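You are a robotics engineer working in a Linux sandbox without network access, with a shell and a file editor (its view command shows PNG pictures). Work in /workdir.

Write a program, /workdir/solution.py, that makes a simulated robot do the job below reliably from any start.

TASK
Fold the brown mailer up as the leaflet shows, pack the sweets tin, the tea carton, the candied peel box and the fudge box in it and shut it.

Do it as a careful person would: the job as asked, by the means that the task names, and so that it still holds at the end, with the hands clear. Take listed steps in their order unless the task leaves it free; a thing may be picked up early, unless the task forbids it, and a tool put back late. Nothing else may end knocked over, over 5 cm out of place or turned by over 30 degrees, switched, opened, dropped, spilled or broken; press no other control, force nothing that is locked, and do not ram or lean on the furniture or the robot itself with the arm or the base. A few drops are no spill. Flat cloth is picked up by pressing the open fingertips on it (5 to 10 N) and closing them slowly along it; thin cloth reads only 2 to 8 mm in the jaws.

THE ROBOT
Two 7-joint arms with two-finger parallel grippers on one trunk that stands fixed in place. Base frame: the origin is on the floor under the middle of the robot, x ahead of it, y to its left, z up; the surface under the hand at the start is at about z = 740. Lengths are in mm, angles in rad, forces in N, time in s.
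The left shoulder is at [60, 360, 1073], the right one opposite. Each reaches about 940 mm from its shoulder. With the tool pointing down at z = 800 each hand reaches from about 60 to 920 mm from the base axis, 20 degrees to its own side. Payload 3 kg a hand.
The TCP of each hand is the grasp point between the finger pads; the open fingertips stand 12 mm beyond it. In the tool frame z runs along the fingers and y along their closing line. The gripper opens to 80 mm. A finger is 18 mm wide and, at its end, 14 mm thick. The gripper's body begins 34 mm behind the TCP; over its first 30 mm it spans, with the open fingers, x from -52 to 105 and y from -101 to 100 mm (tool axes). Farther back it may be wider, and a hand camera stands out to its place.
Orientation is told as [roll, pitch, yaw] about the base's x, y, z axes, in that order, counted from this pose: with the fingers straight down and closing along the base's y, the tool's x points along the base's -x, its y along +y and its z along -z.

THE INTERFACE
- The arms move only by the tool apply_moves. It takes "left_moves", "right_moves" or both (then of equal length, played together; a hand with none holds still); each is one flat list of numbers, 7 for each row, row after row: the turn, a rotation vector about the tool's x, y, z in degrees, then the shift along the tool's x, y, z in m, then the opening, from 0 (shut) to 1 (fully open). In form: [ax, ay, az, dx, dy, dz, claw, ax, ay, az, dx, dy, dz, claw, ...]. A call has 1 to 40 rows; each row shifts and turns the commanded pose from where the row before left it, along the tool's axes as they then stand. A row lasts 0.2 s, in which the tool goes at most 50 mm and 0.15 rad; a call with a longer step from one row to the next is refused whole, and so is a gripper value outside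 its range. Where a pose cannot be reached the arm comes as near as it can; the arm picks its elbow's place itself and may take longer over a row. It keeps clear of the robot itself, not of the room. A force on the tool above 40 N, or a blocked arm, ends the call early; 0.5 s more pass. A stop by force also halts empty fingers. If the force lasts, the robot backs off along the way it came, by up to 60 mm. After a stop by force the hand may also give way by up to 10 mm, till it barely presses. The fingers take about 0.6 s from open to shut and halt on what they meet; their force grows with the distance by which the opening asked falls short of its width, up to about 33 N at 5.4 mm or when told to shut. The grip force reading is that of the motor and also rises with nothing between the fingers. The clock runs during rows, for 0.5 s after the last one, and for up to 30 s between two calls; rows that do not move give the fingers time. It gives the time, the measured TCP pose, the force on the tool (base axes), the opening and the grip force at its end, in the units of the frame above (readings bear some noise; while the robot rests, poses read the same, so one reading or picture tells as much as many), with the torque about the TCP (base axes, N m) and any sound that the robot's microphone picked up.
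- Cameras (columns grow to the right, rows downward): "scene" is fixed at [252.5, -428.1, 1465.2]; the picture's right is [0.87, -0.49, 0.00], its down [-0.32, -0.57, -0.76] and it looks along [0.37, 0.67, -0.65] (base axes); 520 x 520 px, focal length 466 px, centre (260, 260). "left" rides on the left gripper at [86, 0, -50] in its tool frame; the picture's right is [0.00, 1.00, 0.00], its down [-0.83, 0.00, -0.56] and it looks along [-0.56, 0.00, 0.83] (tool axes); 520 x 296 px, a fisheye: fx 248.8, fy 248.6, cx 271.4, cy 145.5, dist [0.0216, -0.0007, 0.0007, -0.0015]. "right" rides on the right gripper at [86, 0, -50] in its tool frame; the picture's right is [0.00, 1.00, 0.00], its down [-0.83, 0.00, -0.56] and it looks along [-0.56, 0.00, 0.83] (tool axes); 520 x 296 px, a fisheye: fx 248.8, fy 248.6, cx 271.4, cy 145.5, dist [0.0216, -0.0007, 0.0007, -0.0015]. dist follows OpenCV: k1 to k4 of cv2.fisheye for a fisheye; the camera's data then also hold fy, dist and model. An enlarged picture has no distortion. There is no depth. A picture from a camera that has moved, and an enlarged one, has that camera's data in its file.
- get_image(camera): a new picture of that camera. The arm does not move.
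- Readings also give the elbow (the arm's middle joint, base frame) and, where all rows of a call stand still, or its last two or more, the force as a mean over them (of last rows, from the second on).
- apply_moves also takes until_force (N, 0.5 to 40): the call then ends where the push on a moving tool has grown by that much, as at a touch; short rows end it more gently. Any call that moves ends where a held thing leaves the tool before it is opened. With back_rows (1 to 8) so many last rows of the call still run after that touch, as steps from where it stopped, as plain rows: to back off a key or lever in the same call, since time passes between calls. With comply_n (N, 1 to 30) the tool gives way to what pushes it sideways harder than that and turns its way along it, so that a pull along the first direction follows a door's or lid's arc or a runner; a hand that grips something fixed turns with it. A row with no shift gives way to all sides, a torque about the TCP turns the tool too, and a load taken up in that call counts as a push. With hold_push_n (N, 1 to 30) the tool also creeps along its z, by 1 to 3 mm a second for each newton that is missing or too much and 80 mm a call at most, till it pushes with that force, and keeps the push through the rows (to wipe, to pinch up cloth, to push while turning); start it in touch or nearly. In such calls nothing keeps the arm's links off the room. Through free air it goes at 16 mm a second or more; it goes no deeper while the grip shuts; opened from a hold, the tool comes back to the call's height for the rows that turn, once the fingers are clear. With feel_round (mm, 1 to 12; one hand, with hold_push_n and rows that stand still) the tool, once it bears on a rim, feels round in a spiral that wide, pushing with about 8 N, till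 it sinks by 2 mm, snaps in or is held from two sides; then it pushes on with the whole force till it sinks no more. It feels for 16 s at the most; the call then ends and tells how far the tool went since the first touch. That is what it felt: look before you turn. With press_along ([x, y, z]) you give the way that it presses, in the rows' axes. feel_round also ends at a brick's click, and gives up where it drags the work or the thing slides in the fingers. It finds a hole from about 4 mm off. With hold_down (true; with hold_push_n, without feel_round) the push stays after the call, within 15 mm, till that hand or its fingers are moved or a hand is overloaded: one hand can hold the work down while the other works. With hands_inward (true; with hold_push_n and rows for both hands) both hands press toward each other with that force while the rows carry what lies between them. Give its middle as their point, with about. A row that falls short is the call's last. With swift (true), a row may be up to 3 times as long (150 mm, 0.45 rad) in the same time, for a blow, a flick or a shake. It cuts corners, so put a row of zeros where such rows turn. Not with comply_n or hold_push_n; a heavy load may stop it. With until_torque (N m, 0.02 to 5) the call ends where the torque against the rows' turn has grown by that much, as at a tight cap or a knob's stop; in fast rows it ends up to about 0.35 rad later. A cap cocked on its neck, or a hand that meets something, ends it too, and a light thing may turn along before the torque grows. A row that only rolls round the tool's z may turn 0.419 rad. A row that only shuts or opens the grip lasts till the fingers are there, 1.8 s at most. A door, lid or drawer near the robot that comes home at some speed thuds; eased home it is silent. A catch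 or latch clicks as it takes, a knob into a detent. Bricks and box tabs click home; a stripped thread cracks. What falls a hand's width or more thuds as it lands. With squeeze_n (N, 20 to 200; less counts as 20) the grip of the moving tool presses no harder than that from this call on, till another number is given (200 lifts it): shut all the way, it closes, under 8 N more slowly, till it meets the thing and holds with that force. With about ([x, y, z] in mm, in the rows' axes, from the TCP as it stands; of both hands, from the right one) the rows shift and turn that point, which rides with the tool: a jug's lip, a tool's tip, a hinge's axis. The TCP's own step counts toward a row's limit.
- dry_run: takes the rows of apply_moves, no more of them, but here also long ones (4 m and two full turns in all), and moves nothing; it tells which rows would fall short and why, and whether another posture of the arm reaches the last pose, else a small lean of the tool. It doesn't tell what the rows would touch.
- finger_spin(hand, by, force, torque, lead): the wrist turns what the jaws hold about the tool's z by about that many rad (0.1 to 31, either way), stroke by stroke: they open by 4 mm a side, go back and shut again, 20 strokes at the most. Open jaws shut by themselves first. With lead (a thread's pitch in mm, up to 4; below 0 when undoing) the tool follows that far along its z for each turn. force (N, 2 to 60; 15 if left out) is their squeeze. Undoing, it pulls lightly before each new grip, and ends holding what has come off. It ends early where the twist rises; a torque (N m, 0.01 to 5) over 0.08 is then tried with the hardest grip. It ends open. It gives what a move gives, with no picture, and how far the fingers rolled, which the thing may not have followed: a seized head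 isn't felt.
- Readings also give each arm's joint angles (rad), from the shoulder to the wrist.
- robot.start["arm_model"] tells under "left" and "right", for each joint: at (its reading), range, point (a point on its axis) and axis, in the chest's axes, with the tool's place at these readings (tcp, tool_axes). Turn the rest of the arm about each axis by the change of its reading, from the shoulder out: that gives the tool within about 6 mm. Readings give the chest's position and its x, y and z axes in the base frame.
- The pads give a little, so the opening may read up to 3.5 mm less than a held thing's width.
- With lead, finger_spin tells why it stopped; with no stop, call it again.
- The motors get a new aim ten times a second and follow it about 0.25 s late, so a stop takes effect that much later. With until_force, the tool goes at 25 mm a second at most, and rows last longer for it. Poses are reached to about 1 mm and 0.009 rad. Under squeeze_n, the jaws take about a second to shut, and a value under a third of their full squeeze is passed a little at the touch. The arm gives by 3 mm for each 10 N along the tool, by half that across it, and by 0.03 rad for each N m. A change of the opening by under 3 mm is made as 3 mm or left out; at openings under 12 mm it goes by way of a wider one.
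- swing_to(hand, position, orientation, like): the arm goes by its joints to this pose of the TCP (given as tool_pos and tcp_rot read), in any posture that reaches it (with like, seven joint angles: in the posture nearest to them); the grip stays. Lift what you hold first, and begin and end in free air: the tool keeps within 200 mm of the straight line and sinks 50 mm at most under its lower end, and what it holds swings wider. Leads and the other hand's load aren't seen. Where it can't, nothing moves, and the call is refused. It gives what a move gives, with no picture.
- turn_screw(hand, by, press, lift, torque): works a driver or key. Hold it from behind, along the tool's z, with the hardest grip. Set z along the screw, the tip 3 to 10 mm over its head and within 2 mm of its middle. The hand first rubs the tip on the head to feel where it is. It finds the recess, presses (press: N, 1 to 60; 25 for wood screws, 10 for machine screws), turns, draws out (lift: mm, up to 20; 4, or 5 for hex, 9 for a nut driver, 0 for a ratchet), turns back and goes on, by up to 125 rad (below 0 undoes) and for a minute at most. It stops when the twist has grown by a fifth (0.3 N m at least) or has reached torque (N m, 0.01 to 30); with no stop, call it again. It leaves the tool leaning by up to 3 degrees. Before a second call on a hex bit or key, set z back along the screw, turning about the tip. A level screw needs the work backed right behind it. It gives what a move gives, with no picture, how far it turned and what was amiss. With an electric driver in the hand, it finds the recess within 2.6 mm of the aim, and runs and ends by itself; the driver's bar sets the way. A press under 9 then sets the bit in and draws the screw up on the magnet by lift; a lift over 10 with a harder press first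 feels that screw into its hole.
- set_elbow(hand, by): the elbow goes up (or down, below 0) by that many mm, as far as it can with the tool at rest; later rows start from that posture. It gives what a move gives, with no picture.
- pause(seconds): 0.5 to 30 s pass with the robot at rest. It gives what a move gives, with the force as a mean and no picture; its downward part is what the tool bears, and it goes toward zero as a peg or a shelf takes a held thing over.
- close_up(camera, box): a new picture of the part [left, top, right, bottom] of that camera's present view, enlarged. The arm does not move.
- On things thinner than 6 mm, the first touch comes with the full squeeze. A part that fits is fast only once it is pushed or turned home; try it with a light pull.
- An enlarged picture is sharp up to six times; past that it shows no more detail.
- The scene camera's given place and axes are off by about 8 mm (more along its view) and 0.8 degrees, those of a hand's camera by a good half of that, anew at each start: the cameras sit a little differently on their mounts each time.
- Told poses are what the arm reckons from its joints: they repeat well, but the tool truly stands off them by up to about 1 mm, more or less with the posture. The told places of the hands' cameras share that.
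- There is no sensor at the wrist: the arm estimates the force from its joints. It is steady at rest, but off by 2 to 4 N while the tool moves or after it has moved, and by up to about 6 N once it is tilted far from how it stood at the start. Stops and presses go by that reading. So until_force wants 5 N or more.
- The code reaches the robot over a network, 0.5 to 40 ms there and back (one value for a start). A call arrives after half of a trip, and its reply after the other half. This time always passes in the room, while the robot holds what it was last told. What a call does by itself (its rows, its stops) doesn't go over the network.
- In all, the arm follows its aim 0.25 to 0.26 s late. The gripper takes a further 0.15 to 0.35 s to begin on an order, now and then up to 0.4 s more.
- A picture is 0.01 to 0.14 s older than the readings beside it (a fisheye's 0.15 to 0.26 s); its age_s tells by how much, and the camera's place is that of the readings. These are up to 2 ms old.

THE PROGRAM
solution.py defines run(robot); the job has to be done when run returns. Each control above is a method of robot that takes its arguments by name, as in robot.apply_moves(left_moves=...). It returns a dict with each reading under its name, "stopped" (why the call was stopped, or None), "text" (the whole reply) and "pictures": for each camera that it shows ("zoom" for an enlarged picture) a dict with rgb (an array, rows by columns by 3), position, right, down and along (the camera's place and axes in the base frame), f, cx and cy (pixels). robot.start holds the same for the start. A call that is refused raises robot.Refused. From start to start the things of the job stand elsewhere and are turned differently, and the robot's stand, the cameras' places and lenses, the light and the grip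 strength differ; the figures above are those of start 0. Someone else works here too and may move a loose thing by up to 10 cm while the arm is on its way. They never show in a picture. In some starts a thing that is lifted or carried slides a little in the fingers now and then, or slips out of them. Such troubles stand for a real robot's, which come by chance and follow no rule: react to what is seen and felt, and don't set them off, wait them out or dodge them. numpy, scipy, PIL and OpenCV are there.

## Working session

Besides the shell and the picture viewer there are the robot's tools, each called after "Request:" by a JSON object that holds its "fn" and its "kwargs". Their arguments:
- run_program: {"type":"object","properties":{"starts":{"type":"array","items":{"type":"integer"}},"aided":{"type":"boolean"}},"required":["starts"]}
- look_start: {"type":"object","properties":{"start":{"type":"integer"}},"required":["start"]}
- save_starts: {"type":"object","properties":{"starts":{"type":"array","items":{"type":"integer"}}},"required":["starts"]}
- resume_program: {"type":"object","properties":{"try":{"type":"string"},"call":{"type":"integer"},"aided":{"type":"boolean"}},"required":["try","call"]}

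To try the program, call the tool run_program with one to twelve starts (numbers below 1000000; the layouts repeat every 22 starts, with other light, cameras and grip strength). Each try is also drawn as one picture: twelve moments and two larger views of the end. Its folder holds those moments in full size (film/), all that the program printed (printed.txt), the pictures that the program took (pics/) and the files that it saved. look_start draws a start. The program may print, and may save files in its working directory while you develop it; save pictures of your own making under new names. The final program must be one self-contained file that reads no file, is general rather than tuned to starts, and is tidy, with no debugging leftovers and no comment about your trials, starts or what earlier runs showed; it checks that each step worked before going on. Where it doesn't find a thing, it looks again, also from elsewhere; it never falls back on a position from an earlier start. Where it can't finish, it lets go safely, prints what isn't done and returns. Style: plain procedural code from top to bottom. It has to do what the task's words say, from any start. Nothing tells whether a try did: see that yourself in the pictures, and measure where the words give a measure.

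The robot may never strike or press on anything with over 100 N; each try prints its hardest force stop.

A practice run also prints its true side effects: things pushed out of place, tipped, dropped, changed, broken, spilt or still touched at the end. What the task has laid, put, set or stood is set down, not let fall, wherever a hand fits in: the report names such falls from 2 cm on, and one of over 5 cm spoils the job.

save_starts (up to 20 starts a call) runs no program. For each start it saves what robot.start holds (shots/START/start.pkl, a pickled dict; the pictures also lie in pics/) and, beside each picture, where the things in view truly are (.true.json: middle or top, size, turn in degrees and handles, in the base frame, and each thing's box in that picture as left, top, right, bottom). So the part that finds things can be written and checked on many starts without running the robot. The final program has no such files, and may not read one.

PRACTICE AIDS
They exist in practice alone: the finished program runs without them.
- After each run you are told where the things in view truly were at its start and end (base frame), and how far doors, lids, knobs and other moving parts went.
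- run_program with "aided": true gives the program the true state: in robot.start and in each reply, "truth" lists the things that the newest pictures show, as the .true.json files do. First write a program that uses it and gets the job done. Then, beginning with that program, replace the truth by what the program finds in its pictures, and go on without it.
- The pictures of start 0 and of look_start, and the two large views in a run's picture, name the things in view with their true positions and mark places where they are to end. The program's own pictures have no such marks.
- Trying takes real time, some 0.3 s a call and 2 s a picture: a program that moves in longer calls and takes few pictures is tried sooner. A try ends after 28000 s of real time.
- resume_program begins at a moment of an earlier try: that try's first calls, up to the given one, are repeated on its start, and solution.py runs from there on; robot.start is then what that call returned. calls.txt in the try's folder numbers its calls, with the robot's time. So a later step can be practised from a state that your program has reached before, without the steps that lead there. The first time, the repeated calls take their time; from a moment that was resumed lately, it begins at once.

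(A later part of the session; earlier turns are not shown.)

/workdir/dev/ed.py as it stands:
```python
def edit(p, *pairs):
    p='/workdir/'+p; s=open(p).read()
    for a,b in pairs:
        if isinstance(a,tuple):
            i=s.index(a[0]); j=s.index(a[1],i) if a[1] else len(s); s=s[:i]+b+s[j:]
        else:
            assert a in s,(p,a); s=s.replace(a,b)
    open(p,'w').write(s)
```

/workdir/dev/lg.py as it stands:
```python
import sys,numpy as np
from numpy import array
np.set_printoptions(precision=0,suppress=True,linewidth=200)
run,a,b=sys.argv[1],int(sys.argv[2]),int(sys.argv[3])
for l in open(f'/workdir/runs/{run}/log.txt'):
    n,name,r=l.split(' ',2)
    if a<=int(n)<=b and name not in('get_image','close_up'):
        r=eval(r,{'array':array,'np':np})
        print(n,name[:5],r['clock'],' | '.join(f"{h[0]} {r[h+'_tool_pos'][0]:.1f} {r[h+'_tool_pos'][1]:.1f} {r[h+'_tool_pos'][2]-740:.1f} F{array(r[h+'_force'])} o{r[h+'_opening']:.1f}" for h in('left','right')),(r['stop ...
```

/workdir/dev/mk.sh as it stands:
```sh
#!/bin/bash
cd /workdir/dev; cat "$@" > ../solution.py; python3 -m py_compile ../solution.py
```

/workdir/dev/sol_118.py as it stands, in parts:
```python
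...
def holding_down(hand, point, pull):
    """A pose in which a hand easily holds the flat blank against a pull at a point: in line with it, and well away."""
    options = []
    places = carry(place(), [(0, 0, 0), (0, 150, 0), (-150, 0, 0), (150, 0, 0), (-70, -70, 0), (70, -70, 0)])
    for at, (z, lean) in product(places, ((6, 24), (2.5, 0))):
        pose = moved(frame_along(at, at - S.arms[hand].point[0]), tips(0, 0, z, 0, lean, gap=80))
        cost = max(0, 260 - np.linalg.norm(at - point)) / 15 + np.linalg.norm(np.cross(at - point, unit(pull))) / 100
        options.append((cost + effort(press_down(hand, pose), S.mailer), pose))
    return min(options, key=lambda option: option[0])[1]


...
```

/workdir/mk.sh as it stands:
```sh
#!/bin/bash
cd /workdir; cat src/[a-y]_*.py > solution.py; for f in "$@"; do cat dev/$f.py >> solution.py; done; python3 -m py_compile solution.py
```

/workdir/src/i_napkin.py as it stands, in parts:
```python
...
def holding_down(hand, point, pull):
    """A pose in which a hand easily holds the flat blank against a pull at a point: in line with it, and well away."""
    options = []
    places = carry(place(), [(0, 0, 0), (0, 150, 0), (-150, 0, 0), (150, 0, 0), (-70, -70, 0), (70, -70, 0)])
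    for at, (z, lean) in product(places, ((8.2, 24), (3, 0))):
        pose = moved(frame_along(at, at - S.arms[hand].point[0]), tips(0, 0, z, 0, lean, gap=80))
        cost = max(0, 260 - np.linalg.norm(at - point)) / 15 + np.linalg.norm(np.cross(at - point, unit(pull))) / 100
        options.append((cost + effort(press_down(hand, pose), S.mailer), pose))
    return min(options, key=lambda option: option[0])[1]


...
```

Request:
{"fn": "run_program", "kwargs": {"starts": [79,41], "aided": true}}

```text
start 79: the program ran to its end; ended at 95 s after 59 calls; force stops 2, the hardest at 40 N; side effects: none; picture: runs/119_start79/film.png
truly, at the start (base frame, mm): brown mailer middle [443.0, 171.0, 741.0], turned -153.0 degrees; sweets tin middle [317.0, 517.0, 750.0], turned -66.0 degrees; brown mailer inside top [445.0, 168.0, 743.0], turned -153.0 degrees; tea carton middle [555.0, 522.0, 750.0], turned 147.0 degrees; candied peel box middle [560.0, 403.0, 749.0], turned 128.0 degrees; fudge box middle [401.0, 423.0, 750.0], turned -80.0 degrees; brown mailer left lid wing middle [618.0, 59.0, 743.0], turned to -0.0 degrees (shut 90.0, open 0.0); brown mailer tuck flap middle [563.0, -65.0, 745.0], turned to 0.2 degrees (shut 90.0, open 0.0); brown mailer lid middle [524.0, 11.0, 743.0], turned to 1.0 degrees (shut 90.0, open 0.0); brown mailer left back ear middle [587.0, 145.0, 742.0], turned to 0.0 degrees (shut 90.0, open 0.0); napkin middle [569.0, -157.0, 758.0], its own corners [[585.0, -176.0, 740.0], [617.0, -251.0, 766.0], [466.0, -261.0, 741.0], [488.0, -81.0, 741.0]], 32% lying open; brown mailer back wall middle [484.0, 91.0, 742.0], turned to 0.3 degrees (shut 90.0, open 0.0); leaflet middle [812.0, 244.0, 873.0], turned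 -86.0 degrees; brown mailer right lid wing middle [430.0, -37.0, 743.0], turned to -0.0 degrees (shut 90.0, open 0.0); brown mailer left outer wall middle [554.0, 228.0, 742.0], turned to 0.3 degrees (shut 90.0, open 0.0); brown mailer left wall top middle [585.0, 244.0, 742.0], turned to 0.0 degrees (shut 90.0, open 0.0)
truly, at the end (base frame, mm): brown mailer middle [457.0, 145.0, 742.0], turned -147.0 degrees; sweets tin middle [317.0, 517.0, 750.0], turned -66.0 degrees; brown mailer inside top [460.0, 141.0, 743.0], turned -147.0 degrees; tea carton middle [555.0, 522.0, 750.0], turned 147.0 degrees; candied peel box middle [560.0, 403.0, 749.0], turned 128.0 degrees; fudge box middle [401.0, 423.0, 750.0], turned -80.0 degrees; holder side middle [367.0, -185.0, 766.0], turned -90.0 degrees; brown mailer left front ear middle [507.0, 282.0, 742.0], turned to 0.6 degrees (shut 90.0, open 0.0); brown mailer right lid wing middle [465.0, -64.0, 744.0], turned to -0.0 degrees (shut 90.0, open 0.0); holder side middle [321.0, -185.0, 766.0], turned -90.0 degrees; brown mailer right back ear middle [407.0, 7.0, 742.0], turned to 0.8 degrees (shut 90.0, open 0.0); brown mailer left wall top middle [592.0, 231.0, 742.0], turned to 0.1 degrees (shut 90.0, open 0.0); brown mailer left inner wall middle [621.0, 249.0, 742.0], turned to 0.0 degrees (shut 90.0, open 0.0); holder side middle [275.0, -185.0, 766.0], turned -90.0 degrees; brown mailer left outer wall middle [563.0, 212.0, 741.0], turned to 0.0 degrees (shut 90.0, open 0.0); brown mailer right wall top middle [323.0, 59.0, 742.0], turned to 0.0 degrees (shut 90.0, open 0.0)
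truly, parts that move: brown mailer left lid wing turns from 90 (shut) to 0 (open) degrees: -0 at the start, -0 to -0 on the way, -0 at the end; brown mailer tuck flap turns from 90 (shut) to 0 (open) degrees: 0.2 at the start, -2.7 to 0.2 on the way, -1.5 at the end; brown mailer lid turns from 90 (shut) to 0 (open) degrees: 1 at the start, 0.1 to 2.1 on the way, 0.4 at the end; brown mailer left back ear turns from 90 (shut) to 0 (open) degrees: 0 at the start, 0 to 0.1 on the way, 0.1 at the end; brown mailer back wall turns from 90 (shut) to 0 (open) degrees: 0.3 at the start, 0.2 to 2 on the way, 1.1 at the end; brown mailer right lid wing turns from 90 (shut) to 0 (open) degrees: -0 at the start, -0 to -0 on the way, -0 at the end; brown mailer left outer wall turns from 90 (shut) to 0 (open) degrees: 0.3 at the start, 0 to 0.3 on the way, 0 at the end; brown mailer left wall top turns from 90 (shut) to 0 (open) degrees: 0 at the start, 0 to 0.1 on the way, 0.1 at the end
napkin 11 1720 [ 548. -167.] None
[11] survey (441.5,171.1,-152.9)   | off 1.3,-0.8,0.1 {'swe': (316, 513, 115), 'tea': (552, 518, 147), 'can': (557, 401, 127), 'fud': (399, 419, 100)}
napkin 11 1720 [ 548. -167.] None
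   16 25 l z760.4 f[0 0 2] o80 r z982.1 f[0 2 0] o80
   17 3 l z755.2 f[-4  4 16] o80 r z982.2 f[0 2 0] o80
   19 48 l z755.2 f[-4  4 15] o80 r z835.1 f[0 2 0] o70
   20 25 l z755.2 f[-4  3 16] o80 r z760.1 f[0 1 1] o70
   21 3 l z755.2 f[-3  3 15] o80 r z753.8 f[0 0 8] o70
   22 30 l z755.2 f[-3  3 14] o80 r z753.9 f[ 1 -3 10] o6
   23 4 l z755.2 f[-4  4 15] o80 r z762.7 f[ 3  0 -1] o3
   STOP 24 apply_moves stopped in row 5 (left hand): the force on the tool passed its limit at 40 N (the readings
While moving the mailer: stopped in row 5 (left hand): the force on the tool passed its limit at 40 N (the readings are from after the stop).
   25 40 l z755.6 f[0 1 2] o80 r z762.6 f[0 0 1] o19
   26 15 l z755.7 f[0 1 2] o80 r z822.8 f[2 0 0] o19
[35] q0.70 [ 446.  159. -148.]   | off 1.2,-0.6,0.0
napkin 35 1488 [ 591. -163.] None
   40 25 l z759.6 f[-1  1  1] o80 r z971.4 f[0 2 0] o80
   41 3 l z755.3 f[-4  5 16] o80 r z971.5 f[0 2 0] o80
   43 48 l z755.3 f[-4  4 16] o80 r z835.5 f[0 2 0] o70
   44 25 l z755.3 f[-4  4 16] o80 r z760.5 f[1 2 2] o70
   45 3 l z755.3 f[-3  5 16] o80 r z755.9 f[-2 -1 13] o70
   46 30 l z755.3 f[-3  4 15] o80 r z756.6 f[ 5 -3 13] o3
   47 4 l z755.3 f[-2  4 15] o80 r z762.8 f[1 0 0] o3
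   STOP 48 apply_moves stopped in row 8 (left hand): the force on the tool passed its limit at 40 N (the readings
While moving the mailer: stopped in row 8 (left hand): the force on the tool passed its limit at 40 N (the readings are from after the stop).
   49 40 l z755.4 f[-1  0  1] o80 r z762.5 f[0 2 0] o19
   50 15 l z755.4 f[-1  0  1] o80 r z823.2 f[1 1 0] o19
[59] q0.68 [ 456.  145. -147.]   | off 0.7,-0.0,-0.3
uncovered 59
real 190 cpu 14 clock 94.8

start 41: the program ran to its end; ended at 55 s after 33 calls; force stops 0; side effects: none; picture: runs/119_start41/film.png
truly, at the start (base frame, mm): brown mailer middle [514.0, 139.0, 741.0], turned -127.0 degrees; sweets tin middle [491.0, 375.0, 750.0], turned 162.0 degrees; brown mailer inside top [517.0, 136.0, 743.0], turned -127.0 degrees; tea carton middle [506.0, 478.0, 750.0], turned -90.0 degrees; candied peel box middle [650.0, 467.0, 749.0], turned -75.0 degrees; fudge box middle [769.0, 449.0, 750.0], turned 81.0 degrees; brown mailer right outer wall middle [439.0, 39.0, 742.0], turned to 0.0 degrees (shut 90.0, open 0.0); brown mailer right back ear middle [515.0, -8.0, 742.0], turned to -0.0 degrees (shut 90.0, open 0.0); brown mailer right wall top middle [418.0, 11.0, 742.0], turned to 0.0 degrees (shut 90.0, open 0.0); brown mailer back wall middle [586.0, 84.0, 742.0], turned to 0.1 degrees (shut 90.0, open 0.0); brown mailer right inner wall middle [397.0, -16.0, 742.0], turned to -0.0 degrees (shut 90.0, open 0.0); brown mailer right front ear middle [373.0, 100.0, 742.0], turned to 0.0 degrees (shut 90.0, open 0.0); brown mailer front wall middle [442.0, 193.0, 741.0], turned to 0.0 degrees (shut 90.0, open 0.0); brown mailer right lid wing middle [594.0, -54.0, 742.0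], turned to -0.0 degrees (shut 90.0, open 0.0); brown mailer lid middle [657.0, 31.0, 742.0], turned to 0.2 degrees (shut 90.0, open 0.0); brown mailer left back ear middle [655.0, 178.0, 742.0], turned to 0.0 degrees (shut 90.0, open 0.0)
truly, at the end (base frame, mm): brown mailer middle [514.0, 139.0, 742.0], turned -127.0 degrees; sweets tin middle [491.0, 375.0, 750.0], turned 162.0 degrees; brown mailer inside top [517.0, 136.0, 743.0], turned -127.0 degrees; tea carton middle [506.0, 478.0, 750.0], turned -90.0 degrees; candied peel box middle [650.0, 467.0, 749.0], turned -75.0 degrees; fudge box middle [769.0, 449.0, 750.0], turned 81.0 degrees; holder side middle [471.0, -185.0, 766.0], turned -90.0 degrees; holder side middle [425.0, -185.0, 766.0], turned -90.0 degrees; holder side middle [517.0, -185.0, 766.0], turned -90.0 degrees; brown mailer left inner wall middle [631.0, 294.0, 742.0], turned to 0.0 degrees (shut 90.0, open 0.0); brown mailer left wall top middle [611.0, 266.0, 742.0], turned to -0.0 degrees (shut 90.0, open 0.0); brown mailer left outer wall middle [590.0, 238.0, 742.0], turned to 0.0 degrees (shut 90.0, open 0.0); brown mailer right back ear middle [515.0, -8.0, 742.0], turned to 0.0 degrees (shut 90.0, open 0.0); brown mailer right inner wall middle [397.0, -16.0, 742.0], turned to -0.0 degrees (shut 90.0, open 0.0); brown mailer left front ear middle [513.0, 285.0, 742.0], turned to 0.0 degrees (shut 90.0, open 0.0); brown mailer right wall top middle [418.0, 11.0, 742.0], turned to -0.0 degrees (shut 90.0, open 0.0)
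truly, parts that move: brown mailer right outer wall turns from 90 (shut) to 0 (open) degrees: 0 at the start, 0 to 0 on the way, 0 at the end; brown mailer right back ear turns from 90 (shut) to 0 (open) degrees: -0 at the start, -0 to -0 on the way, 0 at the end; brown mailer right wall top turns from 90 (shut) to 0 (open) degrees: 0 at the start, 0 to 0 on the way, -0 at the end; brown mailer back wall turns from 90 (shut) to 0 (open) degrees: 0.1 at the start, -0 to 0.1 on the way, -0 at the end; brown mailer right inner wall turns from 90 (shut) to 0 (open) degrees: -0 at the start, -0 to -0 on the way, -0 at the end; brown mailer right front ear turns from 90 (shut) to 0 (open) degrees: 0 at the start, 0 to 0 on the way, 0 at the end; brown mailer front wall turns from 90 (shut) to 0 (open) degrees: 0 at the start, 0 to 0 on the way, 0 at the end; brown mailer right lid wing turns from 90 (shut) to 0 (open) degrees: -0 at the start, -0 to -0 on the way, -0 at the end
napkin 11 1929 [ 710. -157.] None
[11] survey (515.6,138.4,-127.1)   | off -0.5,1.6,-0.1 {'swe': (493, 375, 162), 'tea': (508, 480, 90), 'can': (653, 466, 105), 'fud': (772, 450, 80)}
napkin 11 1929 [ 710. -157.] None
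   16 25 l z764.6 f[1 1 1] o80 r z981.7 f[-1  1  1] o80
   17 3 l z758.5 f[-1  2 10] o80 r z981.8 f[-1  1  1] o80
   19 48 l z758.5 f[-1  2 10] o80 r z835.5 f[-1 -1  1] o70
   20 25 l z758.5 f[-1  2 10] o80 r z760.9 f[0 1 2] o70
   21 3 l z758.5 f[ 0  3 10] o80 r z754.4 f[-3  1 10] o70
   22 30 l z758.5 f[ 0  2 10] o80 r z754.3 f[-1  3  8] o3
   23 4 l z758.5 f[ 0  2 10] o80 r z762.5 f[-1  1  0] o3
   24 8 l z758.5 f[ 0  2 10] o80 r z763.1 f[0 2 2] o70
   25 30 l z758.5 f[-1  3 10] o80 r z843.3 f[-1  0  1] o70
[33] q0.70 [ 515.  138. -127.]   | off -0.1,1.4,0.1
napkin 33 1848 [ 737. -205.] None
uncovered 33
real 102 cpu 7 clock 54.8
```

```bash
cd /workdir && ls runs | tail -22 | tr '\n' ' '; python3 dev/lg.py 119_start79 15 26; python3 dev/lg.py 119_start79 44 50; ls runs/119_start79/film runs/119_start79/pics | tr '\n' ' '; for r in runs/112_*; do echo $r; cat $r/printed.txt | cut -c1-200; done
```

```text
111_start56 111_start57 111_start60 112_start41 112_start57 112_start60 113_start20 113_start21 113_start44 113_start46 114_start21 115_start21 116_start20 116_start46 117_start21 117_start46 118_start73 118_start78 118_start79 118_start82 119_start41 119_start79 16 apply 25.1 l 442.0 171.0 20.4 F[ 0. -0.  2.] o80.0 | r 456.2 -71.9 242.1 F[-0.  2.  0.] o80.0  
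17 apply 26.5 l 441.9 170.8 15.2 F[-4.  4. 16.] o80.0 | r 456.1 -71.9 242.2 F[-0.  2.  0.] o80.0  
18 swing 31.1 l 442.0 170.7 15.2 F[-4.  4. 16.] o80.0 | r 530.9 -126.3 95.0 F[0. 2. 0.] o80.0  
19 apply 32.3 l 442.0 170.7 15.2 F[-4.  4. 15.] o80.0 | r 530.7 -126.3 95.1 F[0. 2. 0.] o70.1  
20 apply 33.4 l 442.1 170.7 15.2 F[-4.  3. 16.] o80.0 | r 531.0 -126.2 20.1 F[-0.  1.  1.] o70.1  
21 apply 34.7 l 442.1 170.7 15.2 F[-3.  3. 15.] o80.0 | r 531.3 -126.4 13.8 F[0. 0. 8.] o69.8  
22 apply 37.8 l 442.1 170.7 15.2 F[-3.  3. 14.] o80.0 | r 532.1 -127.8 13.9 F[ 1. -3. 10.] o6.5  
23 apply 39.7 l 442.1 170.7 15.2 F[-4.  4. 15.] o80.0 | r 531.1 -127.4 22.7 F[ 3. -0. -1.] o2.8  
24 apply 41.1 l 442.4 170.6 16.3 F[0. 1. 2.] o80.0 | r 541.1 -150.7 22.5 F[-0.  1.  0.] o2.8 stopped in row 5 (left hand):  
25 apply 42.5 l 442.2 170.8 15.6 F[-0.  1.  2.] o80.0 | r 541.0 -150.7 22.6 F[0. 0. 1.] o18.9  
26 apply 43.8 l 442.2 170.8 15.7 F[-0.  1.  2.] o80.0 | r 540.7 -151.2 82.8 F[ 2.  0. -0.] o18.9  
44 apply 71.2 l 318.2 79.2 15.3 F[-4.  4. 16.] o80.0 | r 563.5 -128.0 20.5 F[1. 2. 2.] o69.8  
45 apply 72.5 l 318.2 79.2 15.3 F[-3.  5. 16.] o80.0 | r 564.5 -127.4 15.9 F[-2. -1. 13.] o69.8  
46 apply 76.1 l 318.3 78.9 15.3 F[-3.  4. 15.] o80.0 | r 567.2 -128.1 16.6 F[ 5. -3. 13.] o3.4  
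47 apply 78.0 l 318.3 78.9 15.3 F[-2.  4. 15.] o80.0 | r 563.3 -128.0 22.8 F[ 1. -0. -0.] o3.1  
48 apply 80.1 l 319.0 78.8 15.6 F[-1.  0.  1.] o80.0 | r 593.0 -165.1 22.5 F[0. 2. 0.] o3.1 stopped in row 8 (left hand):  
49 apply 81.5 l 318.9 78.8 15.4 F[-1.  0.  1.] o80.0 | r 592.7 -164.9 22.5 F[-0.  2.  0.] o19.2  
50 apply 82.8 l 319.0 78.8 15.4 F[-1.  0.  1.] o80.0 | r 592.9 -165.3 83.2 F[ 1.  1. -0.] o19.2  
runs/119_start79/film: 00_0s.png 01_5s.png 02_19s.png 03_25s.png 04_38s.png 05_44s.png 06_56s.png 07_62s.png 08_76s.png 09_81s.png 10_94s.png 11_95s.png  runs/119_start79/pics: 000_left.json 000_left.png 000_right.json 000_right.png 000_scene.json 000_scene.png 005_left.json 005_left.png 006_right.json 006_right.png 011_left.json 011_left.png 012_right.json 012_right.png 013_zoom.json 013_zoom.png 017_left.json 017_left.png 018_right.json 018_right.png 042_left.json 042_left.png 043_right.json 043_right.png 044_zoom.json 044_zoom.png 048_left.json 048_left.png 049_right.json 049_right.png 072_left.json 072_left.png 073_right.json 073_right.png 074_zoom.json 074_zoom.png runs/112_start41
[11] survey (515.4,138.6,-127.1)   | off -0.5,1.4,-0.1 {'swe': (493, 375, 163), 'tea': (508, 480, 90), 'can': (653, 466, 105), 'fud': (772, 450, 80)}
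napkin 11 1920 [ 710. -157.] None
[33] q0.71 [ 515.  138. -127.]   | off 0.1,1.0,0.1
napkin 33 1886 [ 738. -209.] None
uncovered 33
[54] q0.67 [457. 127. -96.]   | off 1.2,1.0,0.1
edge 54
napkin 57 1853 [ 732. -208.] None
[76] q0.66 [457. 127. -96.]   | off 1.1,1.0,0.1
napkin 79 1946 [ 715. -157.] None
real 298 cpu 14 clock 140.6
runs/112_start57
[13] survey (443.5,170.0,-153.2)   | off -0.0,1.1,-0.2 {'swe': (319, 515, 114), 'tea': (558, 520, 146), 'can': (561, 401, 126), 'fud': (404, 420, 99)}
napkin 13 1824 [ 552. -170.] None
[35] q0.74 [ 453.  155. -147.]   | off 1.7,1.0,-0.0
napkin 35 1560 [ 605. -181.] None
[57] q0.77 [ 451.  157. -148.]   | off 1.7,0.9,-0.0
uncovered 57
[78] q0.76 [ 391.  165. -127.]   | off 2.0,-0.6,0.2
[99] q0.67 [311. 185. -91.]   | off 2.0,-0.6,0.4
edge 99
napkin 102 2022 [ 604. -225.] None
[121] q0.68 [311. 185. -91.]   | off 2.0,-0.8,0.4
napkin 124 2347 [ 561. -192.] None
[143] q0.67 [311. 185. -91.]   | off 2.1,-0.7,0.4
real 495 cpu 21 clock 228.7
runs/112_start60
[13] survey (587.6,-348.7,-165.2)   | off 1.3,-0.7,-0.2 {'swe': (839, -138, 45), 'tea': (868, -42, -47), 'can': (748, -13, 72), 'fud': (841, -251, -36)}
napkin 13 1970 [ 492. -649.] None
[35] q0.82 [ 593. -348. -163.]   | off 0.5,-0.9,-0.0
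napkin 35 902 [ 504. -664.] None
uncovered 35
(nolook l 48) [57] q0.78 [ 530. -258. -135.]   | off 0.7,-1.3,0.4
edge 57
napkin 60 1973 [ 488. -699.] None
[79] q0.76 [ 530. -257. -135.]   | off 0.4,-1.3,0.4
napkin 82 2035 [ 498. -649.] None
real 272 cpu 13 clock 134.9
```

View /workdir/runs/119_start79/film.png

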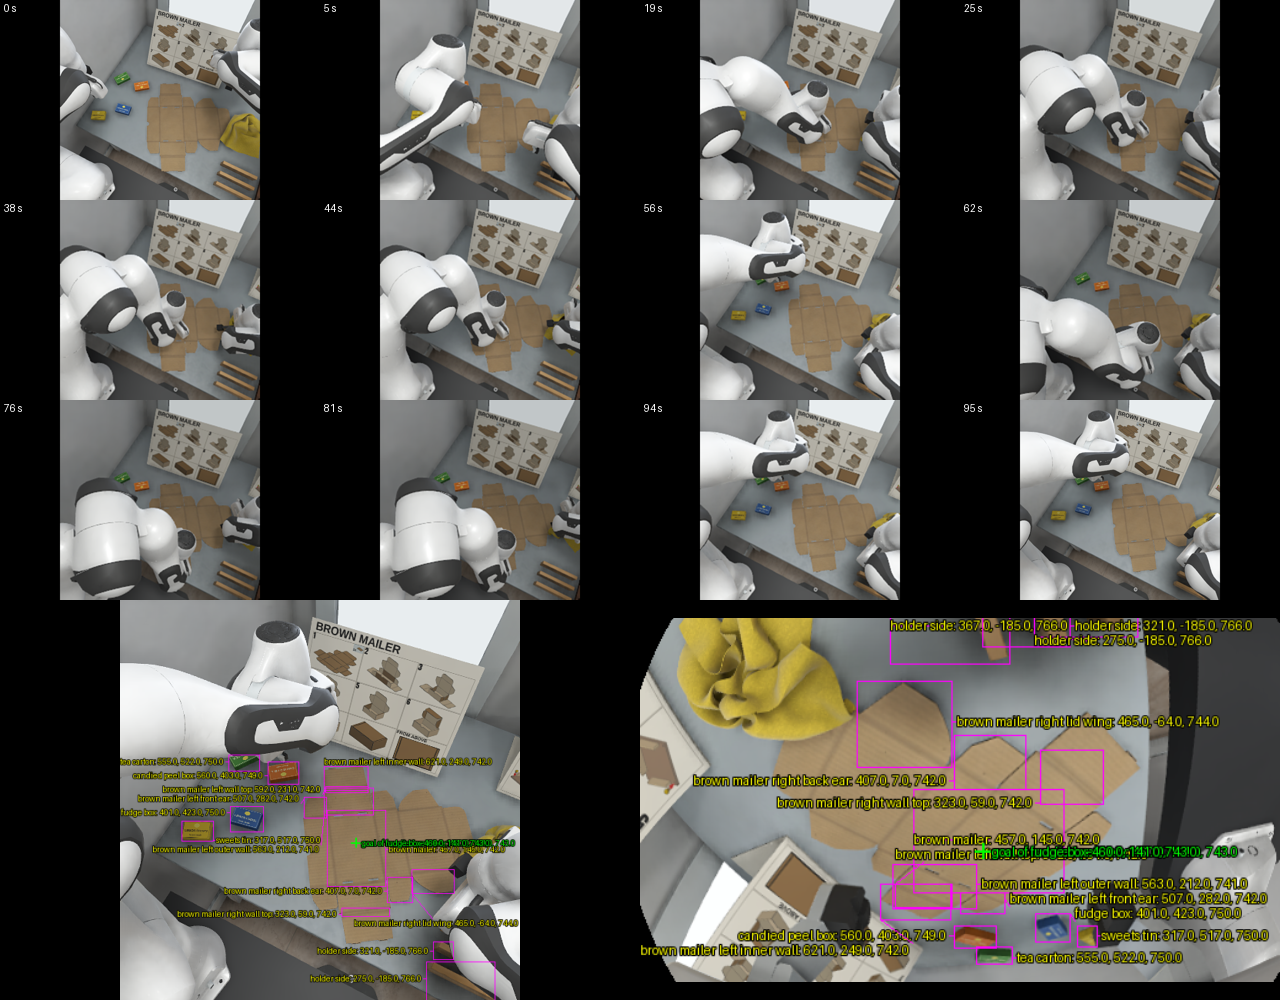

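```bash
cd /workdir && python3 - <<'E'
import sys; sys.path.insert(0,'dev')
from ed import edit
edit('src/i_napkin.py', ("((8.2, 24), (3, 0))", "((6, 24), (2.5, 0))"))
E
./mk.sh; cmp solution.py dev/sol_118.py && echo same
```

```text
same
```

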